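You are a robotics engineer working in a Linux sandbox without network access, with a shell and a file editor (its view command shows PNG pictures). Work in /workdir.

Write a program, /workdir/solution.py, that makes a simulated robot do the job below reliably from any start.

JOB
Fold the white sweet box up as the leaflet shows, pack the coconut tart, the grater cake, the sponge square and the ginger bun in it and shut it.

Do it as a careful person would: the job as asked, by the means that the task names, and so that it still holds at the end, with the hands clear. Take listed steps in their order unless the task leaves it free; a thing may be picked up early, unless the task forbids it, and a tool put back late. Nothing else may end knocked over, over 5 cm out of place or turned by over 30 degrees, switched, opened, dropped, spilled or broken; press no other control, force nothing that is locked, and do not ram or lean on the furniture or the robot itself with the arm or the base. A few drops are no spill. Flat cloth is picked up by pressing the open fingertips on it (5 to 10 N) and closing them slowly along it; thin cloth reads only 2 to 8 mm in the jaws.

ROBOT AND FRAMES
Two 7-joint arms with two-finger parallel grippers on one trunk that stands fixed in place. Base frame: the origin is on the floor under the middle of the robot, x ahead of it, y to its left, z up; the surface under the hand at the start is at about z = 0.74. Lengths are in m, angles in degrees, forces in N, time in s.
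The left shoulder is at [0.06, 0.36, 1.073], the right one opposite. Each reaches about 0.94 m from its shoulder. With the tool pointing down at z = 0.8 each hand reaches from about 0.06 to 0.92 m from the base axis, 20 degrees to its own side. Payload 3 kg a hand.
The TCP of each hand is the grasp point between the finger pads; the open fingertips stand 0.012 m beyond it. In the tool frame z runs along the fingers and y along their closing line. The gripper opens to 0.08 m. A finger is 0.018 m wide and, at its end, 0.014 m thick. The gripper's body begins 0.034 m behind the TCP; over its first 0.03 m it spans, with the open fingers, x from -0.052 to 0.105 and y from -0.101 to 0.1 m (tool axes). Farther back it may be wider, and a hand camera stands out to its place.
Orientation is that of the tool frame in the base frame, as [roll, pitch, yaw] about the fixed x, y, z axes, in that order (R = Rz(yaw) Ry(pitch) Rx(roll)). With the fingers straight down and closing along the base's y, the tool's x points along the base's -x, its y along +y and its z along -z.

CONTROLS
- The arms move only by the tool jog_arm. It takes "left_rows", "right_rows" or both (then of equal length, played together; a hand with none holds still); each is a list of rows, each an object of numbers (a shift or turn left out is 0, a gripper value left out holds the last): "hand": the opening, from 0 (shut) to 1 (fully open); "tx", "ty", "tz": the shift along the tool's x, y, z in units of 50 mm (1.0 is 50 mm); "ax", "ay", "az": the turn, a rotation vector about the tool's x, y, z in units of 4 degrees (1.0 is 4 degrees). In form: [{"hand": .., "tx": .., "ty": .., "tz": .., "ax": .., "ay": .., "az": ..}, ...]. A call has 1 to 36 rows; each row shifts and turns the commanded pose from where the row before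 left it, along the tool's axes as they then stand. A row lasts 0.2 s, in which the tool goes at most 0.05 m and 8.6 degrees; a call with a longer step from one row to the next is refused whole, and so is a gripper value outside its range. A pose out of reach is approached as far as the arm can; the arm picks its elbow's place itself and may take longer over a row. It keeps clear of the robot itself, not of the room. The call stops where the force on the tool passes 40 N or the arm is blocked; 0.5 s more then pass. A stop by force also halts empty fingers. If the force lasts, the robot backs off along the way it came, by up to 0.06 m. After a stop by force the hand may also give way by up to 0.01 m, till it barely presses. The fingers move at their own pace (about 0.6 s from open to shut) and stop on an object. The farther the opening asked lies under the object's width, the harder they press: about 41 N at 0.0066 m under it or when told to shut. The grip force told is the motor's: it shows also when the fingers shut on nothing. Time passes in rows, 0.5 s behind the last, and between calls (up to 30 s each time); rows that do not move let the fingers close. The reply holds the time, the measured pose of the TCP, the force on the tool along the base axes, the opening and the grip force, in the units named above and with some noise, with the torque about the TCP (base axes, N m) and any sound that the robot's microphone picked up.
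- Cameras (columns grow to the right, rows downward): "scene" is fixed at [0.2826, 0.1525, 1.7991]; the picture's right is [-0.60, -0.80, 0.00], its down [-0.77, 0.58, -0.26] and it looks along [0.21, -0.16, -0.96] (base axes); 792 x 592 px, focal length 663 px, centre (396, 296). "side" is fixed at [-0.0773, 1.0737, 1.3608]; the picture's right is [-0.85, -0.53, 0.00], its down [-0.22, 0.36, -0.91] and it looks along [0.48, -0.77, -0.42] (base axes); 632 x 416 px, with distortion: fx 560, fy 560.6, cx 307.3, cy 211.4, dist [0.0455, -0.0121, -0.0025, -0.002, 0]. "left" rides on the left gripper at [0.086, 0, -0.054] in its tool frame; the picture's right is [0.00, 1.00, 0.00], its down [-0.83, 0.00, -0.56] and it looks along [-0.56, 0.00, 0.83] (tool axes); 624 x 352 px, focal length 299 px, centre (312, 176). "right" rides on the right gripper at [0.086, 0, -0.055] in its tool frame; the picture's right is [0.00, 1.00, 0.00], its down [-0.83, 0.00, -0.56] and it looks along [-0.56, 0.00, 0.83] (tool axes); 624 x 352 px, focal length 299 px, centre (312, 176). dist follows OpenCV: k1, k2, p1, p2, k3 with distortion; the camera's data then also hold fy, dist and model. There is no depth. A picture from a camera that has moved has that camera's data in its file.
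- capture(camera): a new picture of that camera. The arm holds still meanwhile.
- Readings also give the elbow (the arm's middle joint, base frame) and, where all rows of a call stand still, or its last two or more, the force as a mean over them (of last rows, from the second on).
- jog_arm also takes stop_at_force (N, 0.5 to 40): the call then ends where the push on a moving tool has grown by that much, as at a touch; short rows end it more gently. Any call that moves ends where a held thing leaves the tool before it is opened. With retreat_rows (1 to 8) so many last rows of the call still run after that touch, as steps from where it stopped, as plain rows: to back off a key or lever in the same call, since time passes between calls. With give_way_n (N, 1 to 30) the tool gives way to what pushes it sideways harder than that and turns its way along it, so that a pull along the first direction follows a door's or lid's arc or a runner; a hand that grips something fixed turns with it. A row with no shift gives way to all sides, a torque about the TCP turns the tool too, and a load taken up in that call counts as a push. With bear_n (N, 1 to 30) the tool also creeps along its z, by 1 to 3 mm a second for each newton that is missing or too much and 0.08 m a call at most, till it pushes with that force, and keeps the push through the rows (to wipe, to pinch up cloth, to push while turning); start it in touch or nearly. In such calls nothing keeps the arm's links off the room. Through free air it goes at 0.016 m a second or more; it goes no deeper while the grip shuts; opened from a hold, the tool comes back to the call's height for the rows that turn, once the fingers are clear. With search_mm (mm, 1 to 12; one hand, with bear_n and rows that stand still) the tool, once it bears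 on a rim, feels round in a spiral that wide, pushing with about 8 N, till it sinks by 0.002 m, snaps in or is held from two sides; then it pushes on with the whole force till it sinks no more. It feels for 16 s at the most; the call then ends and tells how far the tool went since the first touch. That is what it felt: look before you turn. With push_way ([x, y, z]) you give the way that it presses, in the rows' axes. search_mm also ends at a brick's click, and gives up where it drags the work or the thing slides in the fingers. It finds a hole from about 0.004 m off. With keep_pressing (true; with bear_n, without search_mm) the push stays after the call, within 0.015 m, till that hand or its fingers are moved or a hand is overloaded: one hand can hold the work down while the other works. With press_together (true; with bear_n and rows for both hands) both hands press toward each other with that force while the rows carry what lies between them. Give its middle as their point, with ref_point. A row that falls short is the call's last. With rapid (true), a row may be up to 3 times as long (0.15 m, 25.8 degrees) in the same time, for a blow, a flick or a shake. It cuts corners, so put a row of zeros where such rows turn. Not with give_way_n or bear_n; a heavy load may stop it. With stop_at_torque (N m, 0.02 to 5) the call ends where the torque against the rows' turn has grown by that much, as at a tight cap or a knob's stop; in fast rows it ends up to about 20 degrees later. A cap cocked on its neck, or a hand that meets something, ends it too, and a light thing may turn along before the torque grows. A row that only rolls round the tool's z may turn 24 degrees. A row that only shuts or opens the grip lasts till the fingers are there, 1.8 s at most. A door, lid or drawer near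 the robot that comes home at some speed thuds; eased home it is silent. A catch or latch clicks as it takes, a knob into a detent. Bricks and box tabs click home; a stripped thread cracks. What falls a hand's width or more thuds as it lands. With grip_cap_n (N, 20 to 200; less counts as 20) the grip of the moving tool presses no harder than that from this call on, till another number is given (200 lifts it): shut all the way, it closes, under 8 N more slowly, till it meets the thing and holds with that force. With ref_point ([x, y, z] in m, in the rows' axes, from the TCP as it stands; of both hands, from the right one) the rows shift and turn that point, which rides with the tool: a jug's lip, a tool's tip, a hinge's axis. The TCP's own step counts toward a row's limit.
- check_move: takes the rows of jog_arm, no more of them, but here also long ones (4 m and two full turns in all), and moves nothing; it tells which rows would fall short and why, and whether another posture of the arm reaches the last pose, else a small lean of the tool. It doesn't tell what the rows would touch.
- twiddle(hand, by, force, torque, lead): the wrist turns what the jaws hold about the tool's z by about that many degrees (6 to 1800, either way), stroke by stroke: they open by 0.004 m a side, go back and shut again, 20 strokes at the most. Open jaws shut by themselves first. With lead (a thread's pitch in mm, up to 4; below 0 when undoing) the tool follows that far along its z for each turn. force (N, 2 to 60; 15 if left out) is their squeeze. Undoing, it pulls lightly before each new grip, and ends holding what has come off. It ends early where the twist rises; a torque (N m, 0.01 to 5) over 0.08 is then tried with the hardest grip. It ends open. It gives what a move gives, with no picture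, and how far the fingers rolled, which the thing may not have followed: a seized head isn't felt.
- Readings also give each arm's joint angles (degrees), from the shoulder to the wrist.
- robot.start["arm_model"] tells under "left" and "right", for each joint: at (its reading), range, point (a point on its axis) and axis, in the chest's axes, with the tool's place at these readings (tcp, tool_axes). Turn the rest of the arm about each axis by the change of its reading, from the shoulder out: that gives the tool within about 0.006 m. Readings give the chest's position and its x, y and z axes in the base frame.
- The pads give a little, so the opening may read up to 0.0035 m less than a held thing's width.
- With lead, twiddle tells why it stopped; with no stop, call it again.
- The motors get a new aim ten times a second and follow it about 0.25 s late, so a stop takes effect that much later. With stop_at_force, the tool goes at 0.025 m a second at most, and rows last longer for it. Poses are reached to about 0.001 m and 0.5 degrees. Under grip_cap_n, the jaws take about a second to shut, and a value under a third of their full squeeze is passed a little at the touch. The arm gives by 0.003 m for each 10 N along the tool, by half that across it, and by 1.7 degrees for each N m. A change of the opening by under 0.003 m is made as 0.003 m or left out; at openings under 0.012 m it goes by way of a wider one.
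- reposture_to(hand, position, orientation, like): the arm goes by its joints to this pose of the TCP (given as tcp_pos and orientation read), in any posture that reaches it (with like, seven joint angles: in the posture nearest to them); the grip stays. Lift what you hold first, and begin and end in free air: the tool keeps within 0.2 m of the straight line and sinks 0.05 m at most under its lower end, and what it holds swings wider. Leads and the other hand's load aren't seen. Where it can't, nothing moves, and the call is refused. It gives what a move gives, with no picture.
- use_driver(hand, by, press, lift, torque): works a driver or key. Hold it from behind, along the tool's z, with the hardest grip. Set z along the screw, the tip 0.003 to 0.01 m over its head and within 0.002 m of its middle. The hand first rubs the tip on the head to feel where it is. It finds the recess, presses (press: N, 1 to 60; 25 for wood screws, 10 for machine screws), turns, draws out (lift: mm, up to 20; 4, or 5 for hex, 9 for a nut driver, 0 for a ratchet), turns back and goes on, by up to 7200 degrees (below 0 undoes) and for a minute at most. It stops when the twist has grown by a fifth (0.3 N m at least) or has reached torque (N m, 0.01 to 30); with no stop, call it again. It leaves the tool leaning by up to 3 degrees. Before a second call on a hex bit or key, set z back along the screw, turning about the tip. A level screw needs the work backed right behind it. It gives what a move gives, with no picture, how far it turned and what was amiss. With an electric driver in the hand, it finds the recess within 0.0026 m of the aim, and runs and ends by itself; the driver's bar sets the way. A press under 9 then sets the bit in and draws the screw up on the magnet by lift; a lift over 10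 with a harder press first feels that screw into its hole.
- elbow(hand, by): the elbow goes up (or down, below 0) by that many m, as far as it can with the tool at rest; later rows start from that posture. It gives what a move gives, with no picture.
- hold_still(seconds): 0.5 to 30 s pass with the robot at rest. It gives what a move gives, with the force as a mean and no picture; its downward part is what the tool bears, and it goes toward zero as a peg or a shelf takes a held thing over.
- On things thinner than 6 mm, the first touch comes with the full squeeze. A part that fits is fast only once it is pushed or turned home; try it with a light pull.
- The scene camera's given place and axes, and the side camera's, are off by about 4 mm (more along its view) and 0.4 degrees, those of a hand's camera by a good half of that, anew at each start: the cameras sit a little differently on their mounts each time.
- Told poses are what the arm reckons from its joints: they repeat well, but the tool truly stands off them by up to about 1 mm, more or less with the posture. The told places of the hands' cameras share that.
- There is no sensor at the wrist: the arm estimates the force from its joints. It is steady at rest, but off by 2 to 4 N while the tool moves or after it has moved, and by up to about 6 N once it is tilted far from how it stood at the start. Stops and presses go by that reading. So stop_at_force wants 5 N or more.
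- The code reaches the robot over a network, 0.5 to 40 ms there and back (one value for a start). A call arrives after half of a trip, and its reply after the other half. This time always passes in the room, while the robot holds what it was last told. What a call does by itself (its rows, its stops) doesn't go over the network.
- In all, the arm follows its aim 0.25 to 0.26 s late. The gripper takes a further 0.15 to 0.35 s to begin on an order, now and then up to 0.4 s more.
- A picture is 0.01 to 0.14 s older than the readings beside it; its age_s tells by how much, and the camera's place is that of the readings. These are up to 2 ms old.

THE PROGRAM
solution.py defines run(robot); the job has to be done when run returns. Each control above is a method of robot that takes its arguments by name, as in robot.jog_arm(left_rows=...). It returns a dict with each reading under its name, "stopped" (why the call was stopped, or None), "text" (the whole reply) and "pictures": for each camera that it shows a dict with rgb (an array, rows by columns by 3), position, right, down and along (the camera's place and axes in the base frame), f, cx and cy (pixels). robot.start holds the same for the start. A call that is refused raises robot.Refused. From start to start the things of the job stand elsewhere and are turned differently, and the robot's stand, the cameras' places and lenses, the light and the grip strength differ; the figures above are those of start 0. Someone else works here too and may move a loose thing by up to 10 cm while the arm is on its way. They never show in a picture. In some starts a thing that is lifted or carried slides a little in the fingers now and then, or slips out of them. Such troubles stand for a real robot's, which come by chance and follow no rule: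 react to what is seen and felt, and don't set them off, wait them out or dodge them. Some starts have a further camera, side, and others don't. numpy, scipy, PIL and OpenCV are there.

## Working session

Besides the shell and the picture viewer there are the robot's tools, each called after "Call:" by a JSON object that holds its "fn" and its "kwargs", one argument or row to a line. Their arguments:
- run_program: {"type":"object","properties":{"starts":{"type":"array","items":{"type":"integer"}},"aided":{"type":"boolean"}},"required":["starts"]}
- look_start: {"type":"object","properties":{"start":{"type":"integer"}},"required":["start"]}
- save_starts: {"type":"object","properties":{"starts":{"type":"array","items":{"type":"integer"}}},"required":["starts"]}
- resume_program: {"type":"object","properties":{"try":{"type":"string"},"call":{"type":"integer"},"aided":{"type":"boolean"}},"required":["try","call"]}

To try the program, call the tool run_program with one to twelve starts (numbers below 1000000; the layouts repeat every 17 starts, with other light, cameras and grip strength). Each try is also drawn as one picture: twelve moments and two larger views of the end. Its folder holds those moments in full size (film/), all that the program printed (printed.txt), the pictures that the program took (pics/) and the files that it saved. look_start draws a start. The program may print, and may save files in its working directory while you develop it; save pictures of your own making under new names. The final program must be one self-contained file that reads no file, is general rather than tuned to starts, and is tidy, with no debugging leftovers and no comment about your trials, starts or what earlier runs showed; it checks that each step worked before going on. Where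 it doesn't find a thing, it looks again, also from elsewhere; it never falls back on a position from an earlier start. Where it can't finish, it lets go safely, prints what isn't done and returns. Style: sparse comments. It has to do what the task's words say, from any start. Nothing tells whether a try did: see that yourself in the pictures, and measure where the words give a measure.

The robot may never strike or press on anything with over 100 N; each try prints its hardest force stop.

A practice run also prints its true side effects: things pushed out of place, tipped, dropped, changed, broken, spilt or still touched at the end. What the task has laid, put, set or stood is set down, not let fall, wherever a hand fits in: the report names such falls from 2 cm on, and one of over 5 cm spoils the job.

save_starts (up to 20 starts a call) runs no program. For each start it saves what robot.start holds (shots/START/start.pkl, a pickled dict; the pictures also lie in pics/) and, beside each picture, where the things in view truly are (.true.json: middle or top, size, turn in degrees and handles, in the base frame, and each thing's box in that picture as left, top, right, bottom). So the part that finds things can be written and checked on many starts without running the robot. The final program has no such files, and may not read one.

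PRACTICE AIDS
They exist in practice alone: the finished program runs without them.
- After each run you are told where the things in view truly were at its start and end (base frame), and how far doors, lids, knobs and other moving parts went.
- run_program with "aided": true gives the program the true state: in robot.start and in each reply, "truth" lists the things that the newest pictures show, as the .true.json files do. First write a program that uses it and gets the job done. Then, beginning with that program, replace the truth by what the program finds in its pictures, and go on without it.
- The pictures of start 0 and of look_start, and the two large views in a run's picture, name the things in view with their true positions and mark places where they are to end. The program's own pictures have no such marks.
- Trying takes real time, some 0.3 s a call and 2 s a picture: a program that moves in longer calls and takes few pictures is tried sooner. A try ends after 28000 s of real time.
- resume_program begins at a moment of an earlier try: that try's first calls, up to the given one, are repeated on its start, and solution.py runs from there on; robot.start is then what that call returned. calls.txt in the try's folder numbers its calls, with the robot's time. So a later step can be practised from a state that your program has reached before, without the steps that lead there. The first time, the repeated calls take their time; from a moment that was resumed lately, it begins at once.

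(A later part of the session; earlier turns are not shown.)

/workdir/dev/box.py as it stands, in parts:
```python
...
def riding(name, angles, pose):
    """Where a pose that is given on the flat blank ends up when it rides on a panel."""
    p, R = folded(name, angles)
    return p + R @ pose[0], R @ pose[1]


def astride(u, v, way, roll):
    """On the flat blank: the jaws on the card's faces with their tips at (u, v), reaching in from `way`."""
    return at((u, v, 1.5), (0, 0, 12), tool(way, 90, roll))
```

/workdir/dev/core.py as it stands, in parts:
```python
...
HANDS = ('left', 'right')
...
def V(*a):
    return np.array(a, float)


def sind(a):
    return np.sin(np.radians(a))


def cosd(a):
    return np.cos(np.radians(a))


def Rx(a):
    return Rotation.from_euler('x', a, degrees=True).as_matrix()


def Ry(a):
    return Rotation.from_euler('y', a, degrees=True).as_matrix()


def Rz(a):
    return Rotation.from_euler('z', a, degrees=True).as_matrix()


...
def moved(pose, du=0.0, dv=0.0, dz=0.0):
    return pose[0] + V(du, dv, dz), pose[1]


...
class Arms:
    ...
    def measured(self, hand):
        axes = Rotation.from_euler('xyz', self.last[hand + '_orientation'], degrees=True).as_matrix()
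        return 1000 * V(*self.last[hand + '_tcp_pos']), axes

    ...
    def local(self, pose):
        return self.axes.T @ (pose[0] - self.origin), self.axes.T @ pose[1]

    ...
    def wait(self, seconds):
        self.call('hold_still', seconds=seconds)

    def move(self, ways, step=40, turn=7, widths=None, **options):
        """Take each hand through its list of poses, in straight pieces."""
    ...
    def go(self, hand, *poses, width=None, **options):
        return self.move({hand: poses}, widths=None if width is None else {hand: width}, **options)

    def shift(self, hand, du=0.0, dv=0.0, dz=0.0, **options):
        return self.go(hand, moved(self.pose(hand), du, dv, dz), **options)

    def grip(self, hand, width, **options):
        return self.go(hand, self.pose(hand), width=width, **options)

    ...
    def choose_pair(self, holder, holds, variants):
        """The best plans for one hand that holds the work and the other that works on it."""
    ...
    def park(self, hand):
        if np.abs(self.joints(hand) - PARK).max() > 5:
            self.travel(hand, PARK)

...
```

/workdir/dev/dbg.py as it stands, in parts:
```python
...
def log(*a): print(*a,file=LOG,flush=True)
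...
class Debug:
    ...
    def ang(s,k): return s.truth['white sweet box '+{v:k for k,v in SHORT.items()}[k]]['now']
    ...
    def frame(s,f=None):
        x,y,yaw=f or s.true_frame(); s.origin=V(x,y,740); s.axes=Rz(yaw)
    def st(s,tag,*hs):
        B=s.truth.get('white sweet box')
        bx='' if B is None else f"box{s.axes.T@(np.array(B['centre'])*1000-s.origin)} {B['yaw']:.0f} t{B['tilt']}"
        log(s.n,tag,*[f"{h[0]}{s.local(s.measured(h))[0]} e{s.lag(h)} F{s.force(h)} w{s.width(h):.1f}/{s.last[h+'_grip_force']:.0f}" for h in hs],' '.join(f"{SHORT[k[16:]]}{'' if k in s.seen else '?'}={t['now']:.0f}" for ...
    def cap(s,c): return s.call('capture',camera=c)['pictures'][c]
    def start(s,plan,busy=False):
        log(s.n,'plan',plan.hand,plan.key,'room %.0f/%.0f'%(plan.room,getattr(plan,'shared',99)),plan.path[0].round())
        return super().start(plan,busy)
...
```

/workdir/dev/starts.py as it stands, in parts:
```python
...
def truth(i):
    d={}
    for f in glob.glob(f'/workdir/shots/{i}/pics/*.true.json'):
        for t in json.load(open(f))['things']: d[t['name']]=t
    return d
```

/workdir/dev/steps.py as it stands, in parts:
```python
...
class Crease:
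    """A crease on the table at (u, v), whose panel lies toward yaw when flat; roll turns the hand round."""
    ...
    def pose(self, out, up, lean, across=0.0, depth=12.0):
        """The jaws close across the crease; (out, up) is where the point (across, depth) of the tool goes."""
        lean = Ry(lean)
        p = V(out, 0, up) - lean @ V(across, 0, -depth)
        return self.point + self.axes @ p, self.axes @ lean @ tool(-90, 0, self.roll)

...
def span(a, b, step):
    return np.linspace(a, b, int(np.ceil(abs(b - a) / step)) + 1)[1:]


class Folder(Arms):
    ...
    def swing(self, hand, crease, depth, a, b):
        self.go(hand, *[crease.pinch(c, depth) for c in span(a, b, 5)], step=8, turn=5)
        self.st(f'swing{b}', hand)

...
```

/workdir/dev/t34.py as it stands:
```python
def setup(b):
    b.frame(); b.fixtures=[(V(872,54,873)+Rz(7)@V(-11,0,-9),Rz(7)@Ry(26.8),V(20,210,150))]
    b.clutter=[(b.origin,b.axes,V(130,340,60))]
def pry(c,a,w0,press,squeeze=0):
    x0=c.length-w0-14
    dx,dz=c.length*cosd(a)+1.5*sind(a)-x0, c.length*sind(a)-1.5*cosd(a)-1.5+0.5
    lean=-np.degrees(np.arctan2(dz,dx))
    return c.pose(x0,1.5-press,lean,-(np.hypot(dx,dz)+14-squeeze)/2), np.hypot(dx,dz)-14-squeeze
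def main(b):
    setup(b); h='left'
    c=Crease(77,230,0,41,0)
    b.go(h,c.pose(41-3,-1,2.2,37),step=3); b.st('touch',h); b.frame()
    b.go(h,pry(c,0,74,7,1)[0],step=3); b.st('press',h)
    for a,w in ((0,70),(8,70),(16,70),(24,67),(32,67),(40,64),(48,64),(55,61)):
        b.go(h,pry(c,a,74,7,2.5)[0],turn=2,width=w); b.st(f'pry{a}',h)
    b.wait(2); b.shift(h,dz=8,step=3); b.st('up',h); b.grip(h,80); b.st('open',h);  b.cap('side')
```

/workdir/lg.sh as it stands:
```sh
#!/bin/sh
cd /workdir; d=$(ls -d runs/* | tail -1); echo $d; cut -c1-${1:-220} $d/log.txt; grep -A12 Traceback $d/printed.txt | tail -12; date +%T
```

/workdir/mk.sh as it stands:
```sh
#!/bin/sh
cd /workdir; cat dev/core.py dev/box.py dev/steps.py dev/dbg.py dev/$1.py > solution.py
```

Call:
{"fn": "resume_program", "kwargs": {
  "try": "053_start3",
  "call": 186,
  "aided": true
}}

```text
start 3: the program ran to its end; ended at 340 s after 14 calls; force stops 0; side effects: sweet box lid is still touched; picture: runs/054_start3/film.png
truly, at the start (base frame, m): white sweet box middle [0.5, 0.208, 0.741], turned -7.0 degrees; coconut tart middle [0.635, -0.133, 0.762], turned 162.0 degrees; white sweet box inside top [0.501, 0.21, 0.743], turned -7.0 degrees; grater cake middle [0.609, -0.211, 0.762], turned 166.0 degrees; sponge square middle [0.583, -0.288, 0.762], turned 157.0 degrees; ginger bun middle [0.557, -0.366, 0.762], turned 162.0 degrees; cooling board middle [0.596, -0.249, 0.746], turned 162.0 degrees; white sweet box right side middle [0.606, 0.195, 0.741], turned to 0.0 degrees (shut 90.0, open 0.0); white sweet box right back ear middle [0.62, 0.304, 0.741], turned to 0.0 degrees (shut 90.0, open 0.0); white sweet box right front ear middle [0.592, 0.083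, 0.741], turned to -0.0 degrees (shut 90.0, open 0.0); leaflet middle [0.872, 0.054, 0.873], turned -83.0 degrees; white sweet box back wall middle [0.514, 0.318, 0.741], turned to -0.0 degrees (shut 90.0, open 0.0); white sweet box front wall middle [0.486, 0.098, 0.741], turned to -0.0 degrees (shut 90.0, open 0.0); white sweet box wall top middle [0.483, 0.07, 0.741], turned to -0.0 degrees (shut 90.0, open 0.0); white sweet box right lid wing middle [0.623, 0.415, 0.741], turned to 0.0 degrees (shut 90.0, open 0.0); white sweet box inner wall middle [0.48, 0.043, 0.741], turned to 0.0 degrees (shut 90.0, open 0.0)
truly, at the end (base frame, m): white sweet box middle [0.494, 0.21, 0.742], turned -5.0 degrees; coconut tart middle [0.635, -0.133, 0.762], turned 162.0 degrees; white sweet box inside top [0.494, 0.212, 0.743], turned -5.0 degrees; grater cake middle [0.609, -0.211, 0.762], turned 166.0 degrees; sponge square middle [0.583, -0.288, 0.762], turned 157.0 degrees; ginger bun middle [0.557, -0.366, 0.762], turned 162.0 degrees; white sweet box right lid wing middle [0.608, 0.422, 0.742], turned to 1.4 degrees (shut 90.0, open 0.0); white sweet box lid middle [0.512, 0.426, 0.741], turned to 0.0 degrees (shut 90.0, open 0.0); white sweet box lid flap middle [0.52, 0.527, 0.742], turned to 0.1 degrees (shut 90.0, open 0.0); white sweet box back wall middle [0.503, 0.321, 0.741], turned to -0.0 degrees (shut 90.0, open 0.0); white sweet box right back ear middle [0.555, 0.292, 0.766], turned to 81.4 degrees (shut 90.0, open 0.0); white sweet box left lid wing middle [0.416, 0.438, 0.742], turned to 1.1 degrees (shut 90.0, open 0.0); white sweet box left back ear middle [0.446, 0.301, 0.766], turned to 81.6 degrees (shut 90.0, open 0.0); white sweet box right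 side middle [0.575, 0.203, 0.766], turned to 88.9 degrees (shut 90.0, open 0.0); white sweet box left side middle [0.412, 0.217, 0.766], turned to 89.1 degrees (shut 90.0, open 0.0); white sweet box right front ear middle [0.539, 0.122, 0.767], turned to 89.6 degrees (shut 90.0, open 0.0)
truly, parts that move: white sweet box right side turns from 90 (shut) to 0 (open) degrees: 0 at the start, 0 to 89 on the way, 88.9 at the end; white sweet box right back ear turns from 90 (shut) to 0 (open) degrees: 0 at the start, 0 to 81.4 on the way, 81.4 at the end; white sweet box right front ear turns from 90 (shut) to 0 (open) degrees: -0 at the start, -0 to 89.9 on the way, 89.6 at the end; white sweet box back wall turns from 90 (shut) to 0 (open) degrees: -0 at the start, -0.1 to -0 on the way, -0 at the end; white sweet box front wall turns from 90 (shut) to 0 (open) degrees: -0 at the start, -0 to 90.4 on the way, 89.5 at the end; white sweet box wall top turns from 90 (shut) to 0 (open) degrees: -0 at the start, -0 to 80.8 on the way, 80.8 at the end; white sweet box right lid wing turns from 90 (shut) to 0 (open) degrees: 0 at the start, 0 to 1.6 on the way, 1.4 at the end; white sweet box inner wall turns from 90 (shut) to 0 (open) degrees: 0 at the start, 0 to 101.1 on the way, 98.3 at the end
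```

```bash
cd /workdir && ./lg.sh 400 | sed -E 's/([LR][BFS]|WT|IW|FW)\??=[0-9]* //g'
```

```text
runs/054_start3
1 touch l[ 78.8 230.5  14.1] e[0.3 0.5 0.2] F[ 3.  -0.3  2.3] w73.9/0 box[-1.  -0.1  1. ] -6 t0
2 press l[ 80.6 230.5  13.6] e[-0.2  0.5  7. ] F[-3.8 -0.7 17.4] w74.2/2 box[0. 0. 2.] -6 t0
3 pry0 l[ 80.9 230.6  13.7] e[0.8 0.6 7.1] F[-1.5 -0.4 16.4] w70.6/2 box[0. 0. 2.] -5 t0
4 pry8 l[ 79.9 230.4  15.6] e[0.7 0.4 5.8] F[ 1.5  1.1 14. ] w70.3/0 RW=2 box[0. 0. 2.] -5 t0
5 pry16 l[ 78.9 230.4  18.1] e[1.  0.4 5.1] F[ 2.6  2.1 11.4] w70.0/0 RW=2 box[0. 0. 2.] -5 t0
6 pry24 l[ 76.7 230.7  20.9] e[0.5 0.7 5. ] F[ 2.1 -0.3 11.2] w66.7/0 RW=2 box[1.  0.1 2. ] -5 t0
7 pry32 l[ 75.4 230.6  23.9] e[1.3 0.6 5.2] F[ 3.1  1.2 10.5] w66.7/0 RW=2 box[1.  0.1 2. ] -5 t0
8 pry40 l[ 72.8 230.8  26.2] e[1.1 0.8 4.9] F[ 3.5 -0.8 11.3] w63.0/0 RW=2 box[1.  0.1 2. ] -5 t0
9 pry48 l[ 70.5 230.7  29.1] e[1.5 0.7 5.6] F[ 5.6  0.5 10.7] w62.7/0 RW=2 box[1.  0.1 2. ] -5 t0
10 pry55 l[ 68.8 230.5  30.7] e[2.5 0.5 5.5] F[ 6.1  0.3 12.5] w62.4/0 RW=2 box[1.  0.1 2. ] -5 t0
12 up l[ 66.3 230.   33.3] e[0.  0.  0.1] F[ 2.7  0.4 -0.4] w60.1/0 RW=2 box[-1.  -0.1  1. ] -5 t0
13 open l[ 67.1 230.1  35.1] e[0.8 0.1 1.9] F[3.5 0.6 4.5] w79.5/0 box[-2.  -0.2  2. ] -5 t0
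07:40:51
```

```bash
cd /workdir && sed -i 's/c.length\*sind(a)-1.5\*cosd(a)-1.5+0.5/c.length*sind(a)-0.3/; s/pry(c,0,74,7,1)\[0\]/pry(c,0,74,8,1)[0]/; s/pry(c,a,74,7,2.5)/pry(c,a,74,8,2.5)/; s/(0,70),(8,70)/(0,70),(4,70),(8,70)/' dev/t34.py && ./mk.sh t34
```

```text
(no output)
```

Call:
{"fn": "resume_program", "kwargs": {
  "try": "053_start3",
  "call": 186,
  "aided": true
}}

```text
start 3: the program ran to its end; ended at 341 s after 15 calls; force stops 0; side effects: sweet box lid is still touched; picture: runs/055_start3/film.png
truly, at the start (base frame, m): white sweet box middle [0.5, 0.208, 0.741], turned -7.0 degrees; coconut tart middle [0.635, -0.133, 0.762], turned 162.0 degrees; white sweet box inside top [0.501, 0.21, 0.743], turned -7.0 degrees; grater cake middle [0.609, -0.211, 0.762], turned 166.0 degrees; sponge square middle [0.583, -0.288, 0.762], turned 157.0 degrees; ginger bun middle [0.557, -0.366, 0.762], turned 162.0 degrees; cooling board middle [0.596, -0.249, 0.746], turned 162.0 degrees; white sweet box right side middle [0.606, 0.195, 0.741], turned to 0.0 degrees (shut 90.0, open 0.0); white sweet box right back ear middle [0.62, 0.304, 0.741], turned to 0.0 degrees (shut 90.0, open 0.0); white sweet box right front ear middle [0.592, 0.083, 0.741], turned to -0.0 degrees (shut 90.0, open 0.0); leaflet middle [0.872, 0.054, 0.873], turned -83.0 degrees; white sweet box back wall middle [0.514, 0.318, 0.741], turned to -0.0 degrees (shut 90.0, open 0.0); white sweet box front wall middle [0.486, 0.098, 0.741], turned to -0.0 degrees (shut 90.0, open 0.0); white sweet box wall top middle [0.483, 0.07, 0.741], turned to -0.0 degrees (shut 90.0, open 0.0); white sweet box right lid wing middle [0.623, 0.415, 0.741],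 turned to 0.0 degrees (shut 90.0, open 0.0); white sweet box inner wall middle [0.48, 0.043, 0.741], turned to 0.0 degrees (shut 90.0, open 0.0)
truly, at the end (base frame, m): white sweet box middle [0.494, 0.21, 0.742], turned -5.0 degrees; coconut tart middle [0.635, -0.133, 0.762], turned 162.0 degrees; white sweet box inside top [0.495, 0.211, 0.743], turned -5.0 degrees; grater cake middle [0.609, -0.211, 0.762], turned 166.0 degrees; sponge square middle [0.583, -0.288, 0.762], turned 157.0 degrees; ginger bun middle [0.557, -0.366, 0.762], turned 162.0 degrees; white sweet box right lid wing middle [0.609, 0.421, 0.742], turned to 0.3 degrees (shut 90.0, open 0.0); white sweet box lid middle [0.513, 0.426, 0.741], turned to 0.0 degrees (shut 90.0, open 0.0); white sweet box lid flap middle [0.521, 0.527, 0.742], turned to 0.2 degrees (shut 90.0, open 0.0); white sweet box back wall middle [0.504, 0.32, 0.741], turned to -0.0 degrees (shut 90.0, open 0.0); white sweet box right back ear middle [0.556, 0.292, 0.766], turned to 81.4 degrees (shut 90.0, open 0.0); white sweet box left lid wing middle [0.417, 0.437, 0.742], turned to 1.1 degrees (shut 90.0, open 0.0); white sweet box left back ear middle [0.447, 0.301, 0.766], turned to 81.6 degrees (shut 90.0, open 0.0); white sweet box right side middle [0.576, 0.203, 0.766], turned to 88.9 degrees (shut 90.0, open 0.0); white sweet box left side middle [0.413, 0.216, 0.766], turned to 89.1 degrees (shut 90.0, open 0.0); white sweet box inner wall middle [0.488, 0.13, 0.767], turned to 98.3 degrees (shut 90.0, open 0.0)
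truly, parts that move: white sweet box right side turns from 90 (shut) to 0 (open) degrees: 0 at the start, 0 to 89 on the way, 88.9 at the end; white sweet box right back ear turns from 90 (shut) to 0 (open) degrees: 0 at the start, 0 to 81.4 on the way, 81.4 at the end; white sweet box right front ear turns from 90 (shut) to 0 (open) degrees: -0 at the start, -0 to -0 on the way, -0 at the end; white sweet box back wall turns from 90 (shut) to 0 (open) degrees: -0 at the start, -0.1 to -0 on the way, -0 at the end; white sweet box front wall turns from 90 (shut) to 0 (open) degrees: -0 at the start, -0 to -0 on the way, -0 at the end; white sweet box wall top turns from 90 (shut) to 0 (open) degrees: -0 at the start, -0 to -0 on the way, -0 at the end; white sweet box right lid wing turns from 90 (shut) to 0 (open) degrees: 0 at the start, 0 to 7 on the way, 0.3 at the end; white sweet box inner wall turns from 90 (shut) to 0 (open) degrees: 0 at the start, 0 to 98.3 on the way, 98.3 at the end
```

```bash
cd /workdir && ./lg.sh 400 | sed -E 's/([LR][BFS]|WT|IW|FW)\??=[0-9]* //g'
```

```text
runs/055_start3
1 touch l[ 78.8 230.5  14.1] e[0.3 0.5 0.2] F[ 3.  -0.3  2.3] w73.9/0 box[-1.  -0.1  1. ] -6 t0
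2 press l[ 80.3 230.4  14. ] e[-0.2  0.4  7.2] F[-1.1 -0.9 17.7] w74.2/2 box[0. 0. 2.] -6 t0
3 pry0 l[ 80.4 230.4  14.1] e[0.7 0.4 7.3] F[ 0.4 -0.5 18.4] w72.6/11 box[1.  0.1 2. ] -5 t0
4 pry4 l[ 79.9 230.2  15.1] e[0.5 0.2 6.7] F[ 1.1 -1.5 15.9] w72.3/10 RW=4 box[1.  0.1 2. ] -5 t0
5 pry8 l[ 79.6 230.4  16.1] e[0.6 0.4 6.1] F[ 1.6 -0.7 16.6] w72.3/9 RW=7 box[1.  0.1 2. ] -5 t0
6 pry16 l[ 77.7 230.6  18.7] e[0.1 0.6 5.6] F[-0.4 -0.4 13.1] w70.3/0 box[1.  0.1 2. ] -5 t0
7 pry24 l[ 75.6 230.8  21.8] e[-0.3  0.8  5.7] F[-0.1 -0.3 12.9] w67.0/0 box[1.  0.1 2. ] -6 t0
8 pry32 l[ 74.  230.7  24.6] e[0.2 0.7 5.8] F[ 1.1  0.3 12.1] w66.7/0 box[1.  0.1 2. ] -6 t0
9 pry40 l[ 71.4 230.8  26.9] e[-0.   0.8  5.7] F[ 2.1  0.1 13.7] w63.4/0 box[2.  0.2 2. ] -6 t0
10 pry48 l[ 69.7 230.7  29.2] e[1.  0.7 5.8] F[ 2.9  0.8 14.3] w63.0/0 box[2.  0.2 2. ] -6 t0
11 pry55 l[ 67.1 230.8  30.5] e[1.1 0.8 5.6] F[ 0.8  1.3 12.9] w59.4/0 box[2.  0.2 2. ] -6 t0
13 up l[ 65.7 230.2  32.5] e[-0.3  0.2 -0.4] F[0.5 2.8 0.1] w60.1/0 box[1.  0.1 2. ] -6 t0
14 open l[ 67.3 229.7  35.9] e[ 1.2 -0.3  3. ] F[3.2 2.3 7.1] w79.5/0 box[-2.  -0.2  2. ] -5 t0
07:43:14
```

```bash
cd /workdir && sed -i 's/for a,w in ((0,70).*/for a,w in ((0,68),(4,68),(8,68),(12,68),(16,68),(24,65),(32,65),(40,62),(48,62),(55,59)):/; s/pry(c,a,74,8,2.5)/pry(c,a,74,9,3)/' dev/t34.py && ./mk.sh t34
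```

```text
(no output)
```

Call:
{"fn": "resume_program", "kwargs": {
  "try": "053_start3",
  "call": 186,
  "aided": true
}}

```text
start 3: the program ran to its end; ended at 342 s after 16 calls; force stops 0; side effects: sweet box lid is still touched; picture: runs/056_start3/film.png
truly, at the start (base frame, m): white sweet box middle [0.5, 0.208, 0.741], turned -7.0 degrees; coconut tart middle [0.635, -0.133, 0.762], turned 162.0 degrees; white sweet box inside top [0.501, 0.21, 0.743], turned -7.0 degrees; grater cake middle [0.609, -0.211, 0.762], turned 166.0 degrees; sponge square middle [0.583, -0.288, 0.762], turned 157.0 degrees; ginger bun middle [0.557, -0.366, 0.762], turned 162.0 degrees; cooling board middle [0.596, -0.249, 0.746], turned 162.0 degrees; white sweet box right side middle [0.606, 0.195, 0.741], turned to 0.0 degrees (shut 90.0, open 0.0); white sweet box right back ear middle [0.62, 0.304, 0.741], turned to 0.0 degrees (shut 90.0, open 0.0); white sweet box right front ear middle [0.592, 0.083, 0.741], turned to -0.0 degrees (shut 90.0, open 0.0); leaflet middle [0.872, 0.054, 0.873], turned -83.0 degrees; white sweet box back wall middle [0.514, 0.318, 0.741], turned to -0.0 degrees (shut 90.0, open 0.0); white sweet box front wall middle [0.486, 0.098, 0.741], turned to -0.0 degrees (shut 90.0, open 0.0); white sweet box wall top middle [0.483, 0.07, 0.741], turned to -0.0 degrees (shut 90.0, open 0.0); white sweet box right lid wing middle [0.623, 0.415, 0.741], turned to 0.0 degrees (shut 90.0, open 0.0); white sweet box inner wall middle [0.48, 0.043, 0.741], turned to 0.0 degrees (shut 90.0, open 0.0)
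truly, at the end (base frame, m): white sweet box middle [0.49, 0.21, 0.742], turned -4.0 degrees; coconut tart middle [0.635, -0.133, 0.762], turned 162.0 degrees; white sweet box inside top [0.49, 0.212, 0.743], turned -4.0 degrees; grater cake middle [0.609, -0.211, 0.762], turned 166.0 degrees; sponge square middle [0.583, -0.288, 0.762], turned 157.0 degrees; ginger bun middle [0.557, -0.366, 0.762], turned 162.0 degrees; white sweet box right lid wing middle [0.602, 0.423, 0.742], turned to 1.0 degrees (shut 90.0, open 0.0); white sweet box lid middle [0.506, 0.427, 0.741], turned to 0.0 degrees (shut 90.0, open 0.0); white sweet box lid flap middle [0.514, 0.528, 0.742], turned to 0.3 degrees (shut 90.0, open 0.0); white sweet box right back ear middle [0.551, 0.293, 0.766], turned to 81.4 degrees (shut 90.0, open 0.0); white sweet box back wall middle [0.498, 0.321, 0.741], turned to -0.0 degrees (shut 90.0, open 0.0); white sweet box left lid wing middle [0.411, 0.437, 0.742], turned to 1.1 degrees (shut 90.0, open 0.0); white sweet box left back ear middle [0.442, 0.301, 0.766], turned to 81.5 degrees (shut 90.0, open 0.0); white sweet box right side middle [0.572, 0.204, 0.766], turned to 88.9 degrees (shut 90.0, open 0.0); white sweet box left side middle [0.408, 0.216, 0.766], turned to 89.1 degrees (shut 90.0, open 0.0); white sweet box inner wall middle [0.484, 0.13, 0.767], turned to 98.3 degrees (shut 90.0, open 0.0)
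truly, parts that move: white sweet box right side turns from 90 (shut) to 0 (open) degrees: 0 at the start, 0 to 89 on the way, 88.9 at the end; white sweet box right back ear turns from 90 (shut) to 0 (open) degrees: 0 at the start, 0 to 81.4 on the way, 81.4 at the end; white sweet box right front ear turns from 90 (shut) to 0 (open) degrees: -0 at the start, -0 to -0 on the way, -0 at the end; white sweet box back wall turns from 90 (shut) to 0 (open) degrees: -0 at the start, -0.1 to -0 on the way, -0 at the end; white sweet box front wall turns from 90 (shut) to 0 (open) degrees: -0 at the start, -0 to -0 on the way, -0 at the end; white sweet box wall top turns from 90 (shut) to 0 (open) degrees: -0 at the start, -0 to -0 on the way, -0 at the end; white sweet box right lid wing turns from 90 (shut) to 0 (open) degrees: 0 at the start, 0 to 4.3 on the way, 1 at the end; white sweet box inner wall turns from 90 (shut) to 0 (open) degrees: 0 at the start, 0 to 98.3 on the way, 98.3 at the end
```

```bash
cd /workdir && ./lg.sh 400 | sed -E 's/([LR][BFS]|WT|IW|FW)\??=[0-9]* //g'
```

```text
runs/056_start3
1 touch l[ 78.3 230.6  14.3] e[-0.1  0.6  0.4] F[ 1.5 -0.2  0.1] w73.9/0 box[-1.  -0.1  1. ] -5 t0
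2 press l[ 82.  230.1  14.3] e[1.5 0.1 7.5] F[ 3.1 -0.2 15.2] w73.6/0 box[0. 0. 2.] -5 t0
3 pry0 l[ 82.  230.1  14.4] e[2.5 0.1 8.6] F[ 4.7 -0.5 17.2] w68.3/3 box[-0.9 -1.1  2. ] -5 t0
4 pry4 l[ 81.4 229.8  15.5] e[ 2.3 -0.2  8.1] F[ 5.4 -0.6 16.9] w68.0/2 RW=4 box[-0.9 -1.1  2. ] -5 t0
5 pry8 l[ 80.6 230.   16.5] e[ 2.  -0.   7.5] F[ 3.3 -0.6 16.4] w67.3/0 box[-0.9 -1.1  2. ] -5 t0
6 pry12 l[ 80.1 230.2  17.8] e[2.  0.2 7.2] F[ 3.5 -0.8 15.3] w67.3/0 box[-0.9 -1.1  2. ] -5 t0
7 pry16 l[ 79.5 230.2  19.2] e[2.1 0.2 7.1] F[ 5.5 -1.  14.5] w67.0/0 box[-0.9 -1.1  2. ] -5 t0
8 pry24 l[ 77.1 230.3  21.4] e[1.4 0.3 6.4] F[ 3.8 -1.  13.2] w63.4/0 box[ 0.1 -1.   2. ] -5 t0
9 pry32 l[ 75.8 230.2  24.4] e[2.2 0.2 6.7] F[ 6.   0.4 15. ] w65.3/0 box[-0.9 -1.1  2. ] -5 t0
10 pry40 l[ 73.1 230.2  26.5] e[1.9 0.2 6.4] F[ 4.5  1.9 15.3] w61.4/0 box[0. 0. 2.] -5 t0
11 pry48 l[ 70.6 230.4  28.9] e[2.2 0.4 6.6] F[ 6.   2.1 14.4] w61.1/0 box[-1.  -0.1  2. ] -5 t0
12 pry55 l[ 67.5 230.5  30.4] e[1.7 0.5 6.6] F[ 4.3  0.9 15.3] w59.1/0 box[-1.  -0.1  2. ] -5 t0
14 up l[ 65.7 230.9  32.2] e[-0.1  0.9  0.4] F[2.4 0.7 3. ] w60.1/0 box[-3.  -0.3  2. ] -5 t0
15 open l[ 67.1 230.5  35.4] e[1.3 0.5 3.6] F[ 5.2  0.7 10.2] w79.2/0 box[-6.  -0.6  2. ] -4 t0
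07:44:07
```

```bash
cd /workdir && cat > dev/t34.py <<'EOF'
def setup(b):
    b.frame(); b.fixtures=[(V(872,54,873)+Rz(7)@V(-11,0,-9),Rz(7)@Ry(26.8),V(20,210,150))]
    b.clutter=[(b.origin,b.axes,V(130,340,60))]
def pry(c,a,w0,press,squeeze=0):
    x0=c.length-w0-14
    dx,dz=c.length*cosd(a)+1.5*sind(a)-x0, c.length*sind(a)-0.3
    lean=-np.degrees(np.arctan2(dz,dx))
    return c.pose(x0,1.5-press,lean,-(np.hypot(dx,dz)+14-squeeze)/2)
def main(b):
    setup(b); h='left'
    c=Crease(77-4,230,0,41,0)
    b.go(h,c.pose(41,-1,2.2,37),step=3); b.st('touch',h)
    b.go(h,pry(c,0,74,1,0),pry(c,0,74,9,1),step=3); b.st('press',h)
    for a,w in ((0,68),(4,68),(8,68),(12,68),(16,68),(24,65),(32,65),(40,62),(48,62),(55,59)):
        b.go(h,pry(c,a,74,9,3),turn=2,width=w); b.st(f'pry{a}',h)
    b.wait(2); b.shift(h,dz=8,step=3); b.st('up',h); b.grip(h,80); b.st('open',h);  b.cap('side')
EOF
./mk.sh t34
```

```text
(no output)
```

Call:
{"fn": "resume_program", "kwargs": {
  "try": "053_start3",
  "call": 186,
  "aided": true
}}

```text
start 3: the program ran to its end; ended at 341 s after 16 calls; force stops 0; side effects: sweet box lid is still touched; picture: runs/057_start3/film.png
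truly, at the start (base frame, m): white sweet box middle [0.5, 0.208, 0.741], turned -7.0 degrees; coconut tart middle [0.635, -0.133, 0.762], turned 162.0 degrees; white sweet box inside top [0.501, 0.21, 0.743], turned -7.0 degrees; grater cake middle [0.609, -0.211, 0.762], turned 166.0 degrees; sponge square middle [0.583, -0.288, 0.762], turned 157.0 degrees; ginger bun middle [0.557, -0.366, 0.762], turned 162.0 degrees; cooling board middle [0.596, -0.249, 0.746], turned 162.0 degrees; white sweet box right side middle [0.606, 0.195, 0.741], turned to 0.0 degrees (shut 90.0, open 0.0); white sweet box right back ear middle [0.62, 0.304, 0.741], turned to 0.0 degrees (shut 90.0, open 0.0); white sweet box right front ear middle [0.592, 0.083, 0.741], turned to -0.0 degrees (shut 90.0, open 0.0); leaflet middle [0.872, 0.054, 0.873], turned -83.0 degrees; white sweet box back wall middle [0.514, 0.318, 0.741], turned to -0.0 degrees (shut 90.0, open 0.0); white sweet box front wall middle [0.486, 0.098, 0.741], turned to -0.0 degrees (shut 90.0, open 0.0); white sweet box wall top middle [0.483, 0.07, 0.741], turned to -0.0 degrees (shut 90.0, open 0.0); white sweet box right lid wing middle [0.623, 0.415, 0.741], turned to 0.0 degrees (shut 90.0, open 0.0); white sweet box inner wall middle [0.48, 0.043, 0.741], turned to 0.0 degrees (shut 90.0, open 0.0)
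truly, at the end (base frame, m): white sweet box middle [0.49, 0.21, 0.742], turned -4.0 degrees; coconut tart middle [0.635, -0.133, 0.762], turned 162.0 degrees; white sweet box inside top [0.491, 0.211, 0.743], turned -4.0 degrees; grater cake middle [0.609, -0.211, 0.762], turned 166.0 degrees; sponge square middle [0.583, -0.288, 0.762], turned 157.0 degrees; ginger bun middle [0.557, -0.366, 0.762], turned 162.0 degrees; white sweet box right lid wing middle [0.603, 0.422, 0.742], turned to 1.1 degrees (shut 90.0, open 0.0); white sweet box lid middle [0.507, 0.426, 0.741], turned to 0.0 degrees (shut 90.0, open 0.0); white sweet box lid flap middle [0.514, 0.527, 0.742], turned to 0.2 degrees (shut 90.0, open 0.0); white sweet box right back ear middle [0.552, 0.293, 0.766], turned to 81.4 degrees (shut 90.0, open 0.0); white sweet box back wall middle [0.499, 0.321, 0.742], turned to -0.1 degrees (shut 90.0, open 0.0); white sweet box left lid wing middle [0.411, 0.437, 0.742], turned to 1.1 degrees (shut 90.0, open 0.0); white sweet box left back ear middle [0.442, 0.301, 0.766], turned to 81.6 degrees (shut 90.0, open 0.0); white sweet box right side middle [0.572, 0.203, 0.766], turned to 88.9 degrees (shut 90.0, open 0.0); white sweet box left side middle [0.409, 0.216, 0.766], turned to 89.1 degrees (shut 90.0, open 0.0); white sweet box inner wall middle [0.484, 0.13, 0.767], turned to 98.3 degrees (shut 90.0, open 0.0)
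truly, parts that move: white sweet box right side turns from 90 (shut) to 0 (open) degrees: 0 at the start, 0 to 89 on the way, 88.9 at the end; white sweet box right back ear turns from 90 (shut) to 0 (open) degrees: 0 at the start, 0 to 81.4 on the way, 81.4 at the end; white sweet box right front ear turns from 90 (shut) to 0 (open) degrees: -0 at the start, -0 to -0 on the way, -0 at the end; white sweet box back wall turns from 90 (shut) to 0 (open) degrees: -0 at the start, -0.1 to -0 on the way, -0.1 at the end; white sweet box front wall turns from 90 (shut) to 0 (open) degrees: -0 at the start, -0 to -0 on the way, -0 at the end; white sweet box wall top turns from 90 (shut) to 0 (open) degrees: -0 at the start, -0 to -0 on the way, -0 at the end; white sweet box right lid wing turns from 90 (shut) to 0 (open) degrees: 0 at the start, 0 to 3.9 on the way, 1.1 at the end; white sweet box inner wall turns from 90 (shut) to 0 (open) degrees: 0 at the start, 0 to 98.3 on the way, 98.3 at the end
```

```bash
cd /workdir && ./lg.sh 400 | sed -E 's/([LR][BFS]|WT|IW|FW)\??=[0-9]* //g'
```

```text
runs/057_start3
1 touch l[ 77.8 230.5  14.1] e[0.3 0.5 0.2] F[ 3.  -0.7  1.2] w73.9/1 box[-1.  -0.1  2. ] -5 t0
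2 press l[ 77.5 230.3  14. ] e[0.9 0.3 8.2] F[ 0.  -1.3 20.1] w73.9/1 box[-1.  -0.1  2. ] -5 t0
3 pry0 l[ 77.6 230.3  14.2] e[2.  0.3 8.4] F[ 2.7 -1.3 18.7] w68.6/2 box[-1.9 -1.2  2. ] -5 t0
4 pry4 l[ 77.  230.   15.1] e[1.8 0.  7.7] F[ 2.7 -1.1 17.7] w68.3/2 RW=4 box[-1.9 -1.2  2. ] -5 t0
5 pry8 l[ 76.4 230.1  16.2] e[1.7 0.1 7.2] F[ 1.6 -1.4 16.8] w67.7/0 box[-1.9 -1.2  2. ] -5 t0
6 pry12 l[ 75.7 230.4  17.7] e[1.6 0.4 7.1] F[ 4.  -0.5 15.3] w67.7/0 box[-1.9 -1.2  2. ] -5 t0
7 pry16 l[ 75.2 230.4  19. ] e[1.9 0.4 6.9] F[ 3.5 -0.6 15.6] w67.7/0 box[-1.9 -1.2  2. ] -5 t0
8 pry24 l[ 72.8 230.6  21.3] e[1.2 0.6 6.3] F[ 4.1 -0.2 14.1] w64.0/0 box[-1.9 -1.2  2. ] -5 t0
9 pry32 l[ 71.  230.4  24.5] e[1.4 0.4 6.8] F[ 4.3  0.1 13. ] w63.7/0 box[-1.9 -1.2  2. ] -5 t0
10 pry40 l[ 68.9 230.2  26.5] e[1.8 0.2 6.4] F[ 5.7  0.5 14. ] w62.0/0 box[-2.  -0.2  2. ] -5 t0
11 pry48 l[ 67.  230.4  29.2] e[2.6 0.4 6.9] F[ 5.5  1.5 12.4] w62.0/0 box[-2.  -0.2  2. ] -5 t0
12 pry55 l[ 63.7 230.3  30.2] e[1.9 0.3 6.4] F[ 5.8  0.7 13.2] w57.8/0 box[-2.  -0.2  2. ] -5 t0
14 up l[ 61.5 231.   32.1] e[-0.3  1.   0.3] F[1.5 1.5 0.1] w58.7/0 box[-3.  -0.3  2. ] -5 t0
15 open l[ 63.2 230.2  35.5] e[1.4 0.2 3.7] F[4.3 1.1 7.9] w78.9/0 box[-7.  -0.7  2. ] -4 t0
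07:44:57
```

```bash
cd /workdir && cat > dev/t35.py <<'EOF'
exec(open('/workdir/dev/t34.py').read()) if False else None
def setup(b):
    b.frame()
def pry(c,a,w0,press,squeeze=0):
    x0=c.length-w0-14
    dx,dz=c.length*cosd(a)+1.5*sind(a)-x0, c.length*sind(a)-0.3
    lean=-np.degrees(np.arctan2(dz,dx))
    return c.pose(x0,1.5-press,lean,-(np.hypot(dx,dz)+14-squeeze)/2)
def main(b):
    setup(b); h='left'
    def st(t):
        b.st(t,h); R=b.local(b.measured(h))[1]; log('   lean %.2f'%np.degrees(np.arcsin(-R[0,2])),'T',np.round(100*b.axes.T@b.last['left_ft_torque']),'RW',b.ang('RW'),b.truth['white sweet box right lid wing']['pivot'])
    c=Crease(77-4,230,0,41,0)
    b.go(h,c.pose(41,-1,2.2,37),step=3); st('touch'); b.cap('left')
    b.go(h,pry(c,0,74,1,0),pry(c,0,74,9,1),step=3); st('press'); b.cap('left')
    for w in (71,68,65,62):
        b.grip(h,w); st(f'w{w}'); b.cap('left')
    for a,w in ((8,62),(16,62),(24,59),(32,59),(40,56),(48,56),(55,53)):
        b.go(h,pry(c,a,74,9,1),turn=2,width=w); st(f'pry{a}')
EOF
./mk.sh t35
```

```text
(no output)
```

Call:
{"fn": "resume_program", "kwargs": {
  "try": "053_start3",
  "call": 186,
  "aided": true
}}

```text
start 3: the program ran to its end; ended at 339 s after 19 calls; force stops 0; side effects: sweet box lid is still touched; picture: runs/058_start3/film.png
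truly, at the start (base frame, m): white sweet box middle [0.5, 0.208, 0.741], turned -7.0 degrees; coconut tart middle [0.635, -0.133, 0.762], turned 162.0 degrees; white sweet box inside top [0.501, 0.21, 0.743], turned -7.0 degrees; grater cake middle [0.609, -0.211, 0.762], turned 166.0 degrees; sponge square middle [0.583, -0.288, 0.762], turned 157.0 degrees; ginger bun middle [0.557, -0.366, 0.762], turned 162.0 degrees; cooling board middle [0.596, -0.249, 0.746], turned 162.0 degrees; white sweet box right side middle [0.606, 0.195, 0.741], turned to 0.0 degrees (shut 90.0, open 0.0); white sweet box right back ear middle [0.62, 0.304, 0.741], turned to 0.0 degrees (shut 90.0, open 0.0); white sweet box right front ear middle [0.592, 0.083, 0.741], turned to -0.0 degrees (shut 90.0, open 0.0); leaflet middle [0.872, 0.054, 0.873], turned -83.0 degrees; white sweet box back wall middle [0.514, 0.318, 0.741], turned to -0.0 degrees (shut 90.0, open 0.0); white sweet box front wall middle [0.486, 0.098, 0.741], turned to -0.0 degrees (shut 90.0, open 0.0); white sweet box wall top middle [0.483, 0.07, 0.741], turned to -0.0 degrees (shut 90.0, open 0.0); white sweet box right lid wing middle [0.623, 0.415, 0.741], turned to 0.0 degrees (shut 90.0, open 0.0); white sweet box inner wall middle [0.48, 0.043, 0.741], turned to 0.0 degrees (shut 90.0, open 0.0)
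truly, at the end (base frame, m): white sweet box middle [0.493, 0.21, 0.742], turned -5.0 degrees; coconut tart middle [0.635, -0.133, 0.762], turned 162.0 degrees; white sweet box inside top [0.493, 0.211, 0.743], turned -5.0 degrees; grater cake middle [0.609, -0.211, 0.762], turned 166.0 degrees; sponge square middle [0.583, -0.288, 0.762], turned 157.0 degrees; ginger bun middle [0.557, -0.366, 0.762], turned 162.0 degrees; white sweet box right lid wing middle [0.607, 0.422, 0.742], turned to 1.5 degrees (shut 90.0, open 0.0); white sweet box lid middle [0.511, 0.426, 0.741], turned to 0.0 degrees (shut 90.0, open 0.0); white sweet box lid flap middle [0.519, 0.527, 0.742], turned to 0.2 degrees (shut 90.0, open 0.0); white sweet box back wall middle [0.502, 0.32, 0.741], turned to -0.1 degrees (shut 90.0, open 0.0); white sweet box right back ear middle [0.555, 0.292, 0.766], turned to 81.4 degrees (shut 90.0, open 0.0); white sweet box left lid wing middle [0.415, 0.437, 0.742], turned to 1.1 degrees (shut 90.0, open 0.0); white sweet box left back ear middle [0.446, 0.301, 0.766], turned to 81.6 degrees (shut 90.0, open 0.0); white sweet box right side middle [0.575, 0.203, 0.766], turned to 88.9 degrees (shut 90.0, open 0.0); white sweet box left side middle [0.412, 0.216, 0.766], turned to 89.1 degrees (shut 90.0, open 0.0); white sweet box inner wall middle [0.487, 0.13, 0.767], turned to 98.3 degrees (shut 90.0, open 0.0)
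truly, parts that move: white sweet box right side turns from 90 (shut) to 0 (open) degrees: 0 at the start, 0 to 89 on the way, 88.9 at the end; white sweet box right back ear turns from 90 (shut) to 0 (open) degrees: 0 at the start, 0 to 81.4 on the way, 81.4 at the end; white sweet box right front ear turns from 90 (shut) to 0 (open) degrees: -0 at the start, -0 to -0 on the way, -0 at the end; white sweet box back wall turns from 90 (shut) to 0 (open) degrees: -0 at the start, -0.1 to -0 on the way, -0.1 at the end; white sweet box front wall turns from 90 (shut) to 0 (open) degrees: -0 at the start, -0 to -0 on the way, -0 at the end; white sweet box wall top turns from 90 (shut) to 0 (open) degrees: -0 at the start, -0 to -0 on the way, -0 at the end; white sweet box right lid wing turns from 90 (shut) to 0 (open) degrees: 0 at the start, 0 to 1.5 on the way, 1.5 at the end; white sweet box inner wall turns from 90 (shut) to 0 (open) degrees: 0 at the start, 0 to 98.3 on the way, 98.3 at the end
```

```bash
cd /workdir && ./lg.sh 400 | sed -E 's/([LR][BFS]|WT|IW|FW)\??=[0-9]* //g'; python3 - <<'EOF'
from PIL import Image
import glob
d=sorted(glob.glob('runs/*'))[-1]
fs=sorted(glob.glob(d+'/pics/*left.png'))
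ims=[Image.open(f).convert('RGB').crop((130,200,500,352)).resize((740,304)) for f in fs[:6]]
m=Image.new('RGB',(1480,304*3))
for k,i in enumerate(ims): m.paste(i,(740*(k%2),304*(k//2)))
m.save('/tmp/m.png')
EOF
```

```text
runs/058_start3
1 touch l[ 77.8 230.5  14.1] e[0.3 0.5 0.2] F[ 2.9 -0.7  1.3] w73.9/1 box[-1.  -0.1  2. ] -5 t0
   lean 2.20 T [22. 16. -1.] RW 0.4 [0.593, 0.419, 0.742]
3 press l[ 77.4 230.2  13.9] e[0.8 0.2 8.1] F[ 0.5 -1.3 18.3] w73.9/1 box[-1.  -0.1  2. ] -5 t0
   lean 1.20 T [11. 85.  4.] RW 0.4 [0.593, 0.419, 0.741]
5 w71 l[ 77.2 230.4  13.8] e[0.6 0.4 8. ] F[-0.1 -1.5 18.4] w73.3/10 box[-1.  -0.1  2. ] -5 t0
   lean 1.10 T [10. 87.  7.] RW 0.4 [0.593, 0.419, 0.741]
7 w68 l[ 77.7 230.4  13.9] e[1.1 0.4 8.1] F[-0.6 -1.5 19.8] w69.0/3 box[-1.9 -1.2  2. ] -5 t0
   lean 1.10 T [10. 89.  5.] RW 0.6 [0.591, 0.419, 0.741]
9 w65 l[ 77.8 230.3  13.9] e[1.2 0.3 8.1] F[-0.  -1.5 18.3] w68.0/12 box[-1.9 -1.2  2. ] -5 t0
   lean 0.90 T [17. 79.  7.] RW 1.0 [0.591, 0.419, 0.741]
11 w62 l[ 78.3 230.2  14. ] e[1.7 0.2 8.2] F[ 0.7 -1.7 18.5] w62.0/0 box[-2.9 -1.3  2. ] -5 t0
   lean 0.70 T [19. 65. -4.] RW 1.2 [0.588, 0.42, 0.741]
13 pry8 l[ 77.5 230.3  16.1] e[1.8 0.3 7. ] F[ 2.4 -2.1 16.1] w61.7/0 RW=2 box[-2.9 -1.3  2. ] -5 t0
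   lean -2.80 T [ 3. 84.  1.] RW 1.5 [0.588, 0.42, 0.741]
14 pry16 l[ 76.3 230.2  18.7] e[1.9 0.2 6.5] F[ 3.6 -1.5 13. ] w61.4/0 RW=2 box[-2.9 -1.3  2. ] -5 t0
   lean -6.50 T [ 5. 72.  0.] RW 1.5 [0.588, 0.42, 0.741]
15 pry24 l[ 74.  230.4  21.1] e[1.4 0.4 5.9] F[ 2.8 -0.  14.2] w58.1/0 RW=2 box[-2.9 -1.3  2. ] -5 t0
   lean -10.50 T [-5. 64.  3.] RW 1.5 [0.588, 0.42, 0.741]
16 pry32 l[ 72.  230.3  23.9] e[1.5 0.3 5.9] F[ 4.   0.6 11.6] w57.8/0 RW=2 box[-2.9 -1.3  2. ] -5 t0
   lean -14.50 T [-8. 53.  1.] RW 1.5 [0.588, 0.42, 0.741]
17 pry40 l[ 70.  230.3  26. ] e[1.9 0.3 5.5] F[ 5.7  2.1 12.1] w56.1/0 RW=2 box[-2.9 -1.3  2. ] -5 t0
   lean -18.10 T [ -5.  52. -11.] RW 1.5 [0.589, 0.42, 0.741]
18 pry48 l[ 67.3 230.3  28.5] e[2.  0.3 5.9] F[ 5.2  1.  11.2] w56.1/0 RW=2 box[-2.9 -1.3  2. ] -5 t0
   lean -21.80 T [ 4. 57.  0.] RW 1.5 [0.588, 0.42, 0.741]
19 pry55 l[ 63.9 230.6  29.5] e[1.1 0.6 5.2] F[ 6.3 -0.   9.1] w52.1/0 RW=2 box[-4.  -0.4  2. ] -5 t0
   lean -24.90 T [ 0. 46. -5.] RW 1.5 [0.588, 0.42, 0.741]
07:46:35
```

View /tmp/m.png

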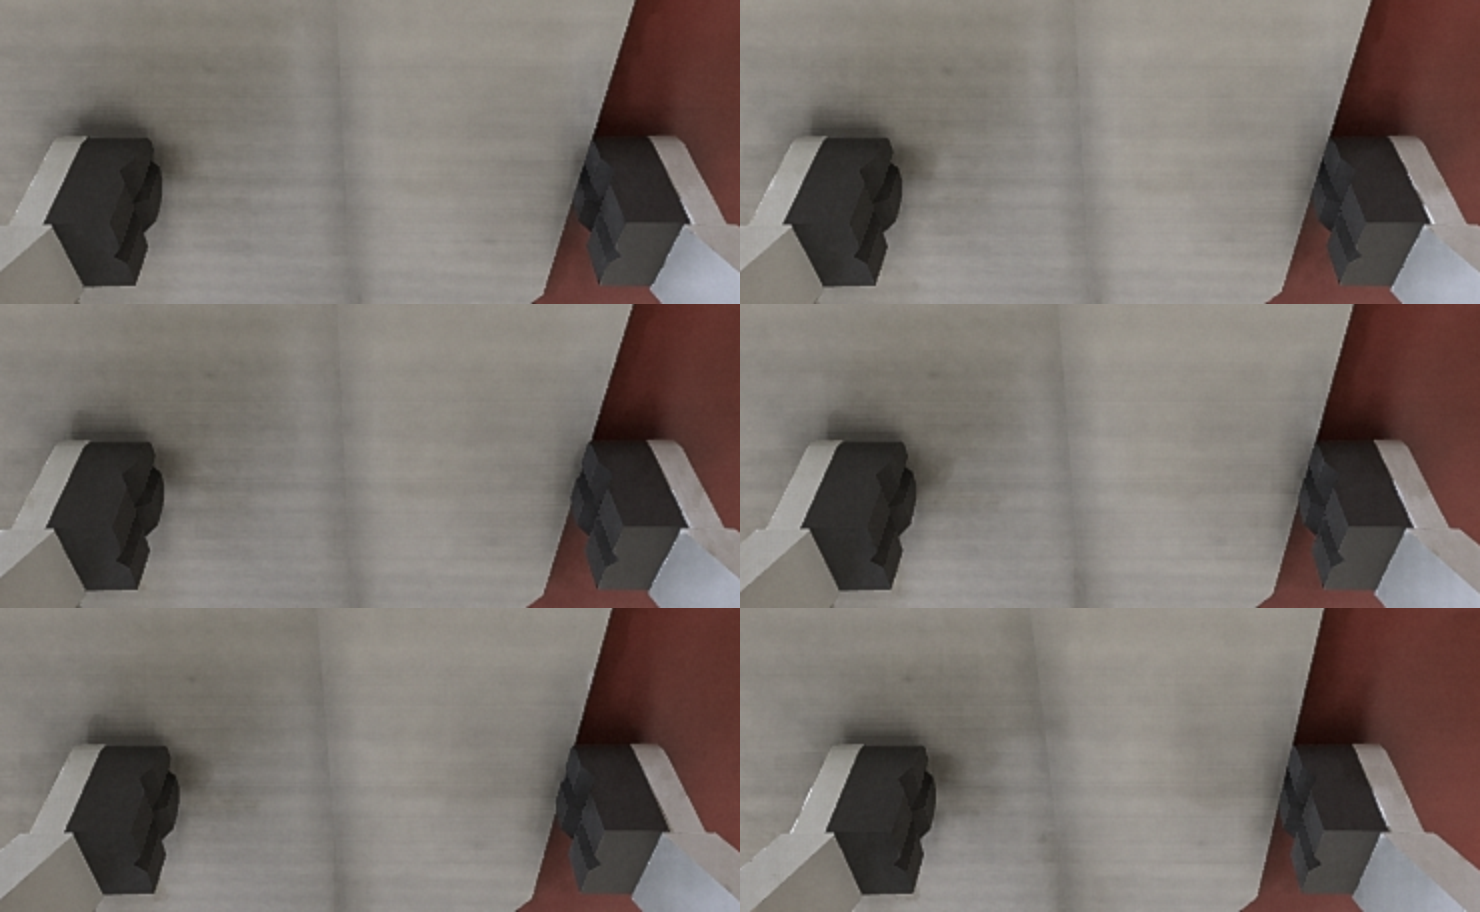

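```bash
cd /workdir && cat > dev/t36.py <<'EOF'
def setup(b):
    b.frame(); b.fixtures=[(V(872,54,873)+Rz(7)@V(-11,0,-9),Rz(7)@Ry(26.8),V(20,210,150))]
    b.clutter=[(b.origin,b.axes,V(130,340,60))]
def about(pose,point,R): return V(*point)+R@(pose[0]-V(*point)),R@pose[1]
def tipped(pose,t): return about(pose,(0,-88,0),Rx(t))
def flap(r,bw,fl,out=0,ld=0): return riding('flap',{'back':bw,'lid':ld,'flap':fl},astride(0,327+out,90,r+90))
def flatten(b,h,c,depth,a=122,top=170):
    r=c.length-depth
    def spot(t,lean,push,w=14): return c.pose(r*cosd(t)+1.5*sind(t),r*sind(t)-1.5*cosd(t)-push,lean,w/2)
    b.go(h,spot(a,90-a,1),width=14,step=3); b.st('opened',h)
    b.go(h,spot(a+3,0,3)); b.st('upright',h)
    b.go(h,*[spot(t,0,4) for t in span(a+3,top,6)],step=4); b.wait(4); b.st('flat',h)
    b.go(h,*[spot(t,0,0) for t in span(top,135,12)],step=6); b.shift(h,dz=90,step=15); b.st('rel',h)
def main(b):
    setup(b)
    hs={(l,r):[moved(g,dz=60),g,tipped(g,20),g] for l in (0,20) for r in (0,180) for g in [about(Crease(0,-83.5,-90,50,r).pose(0,26,0),(0,-83.5,40),Ry(-l))]}
    ws={r:[tipped(flap(r,0,0,50),20),flap(r,26,0),flap(r,90,0),flap(r,30,60),flap(r,0,122)] for r in (0,180)}
    hold,work=b.choose_pair('right',hs,ws); r=work.key; g=hold.poses[1]
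    b.park('left'); b.start(hold); b.go('right',g,width=34); b.grip('right',0); b.st('held','right')
    b.go('right',*[tipped(moved(g,dz=1),t) for t in span(0,20,4)],turn=4); b.st('tipped','right')
    b.start(work,True); b.go('left',tipped(flap(r,0,0,30),20),width=50); b.go('left',tipped(flap(r,0,0),20)); b.grip('left',0); b.st('pinch',*HANDS)
    ts=span(20,0,4)
    b.move({'right':[tipped(moved(g,dz=1),t) for t in ts],'left':[tipped(flap(r,1.5*(20-t),0),t) for t in ts]},turn=4); b.go('right',moved(g,dz=-2),step=3); b.st('down',*HANDS)
    b.go('left',*[flap(r,t,0) for t in span(30,89,5)]); b.wait(1); b.st('up',*HANDS)
    b.go('left',*[moved(flap(r,t,89-t),dz=2) for t in span(89,0,5)]); b.st('flap',*HANDS)
    c=Crease(0,298,90,40,r)
    b.swing('left',c,11,89,122); flatten(b,'left',c,11); b.cap('side')
EOF
./mk.sh t36
```

```text
(no output)
```

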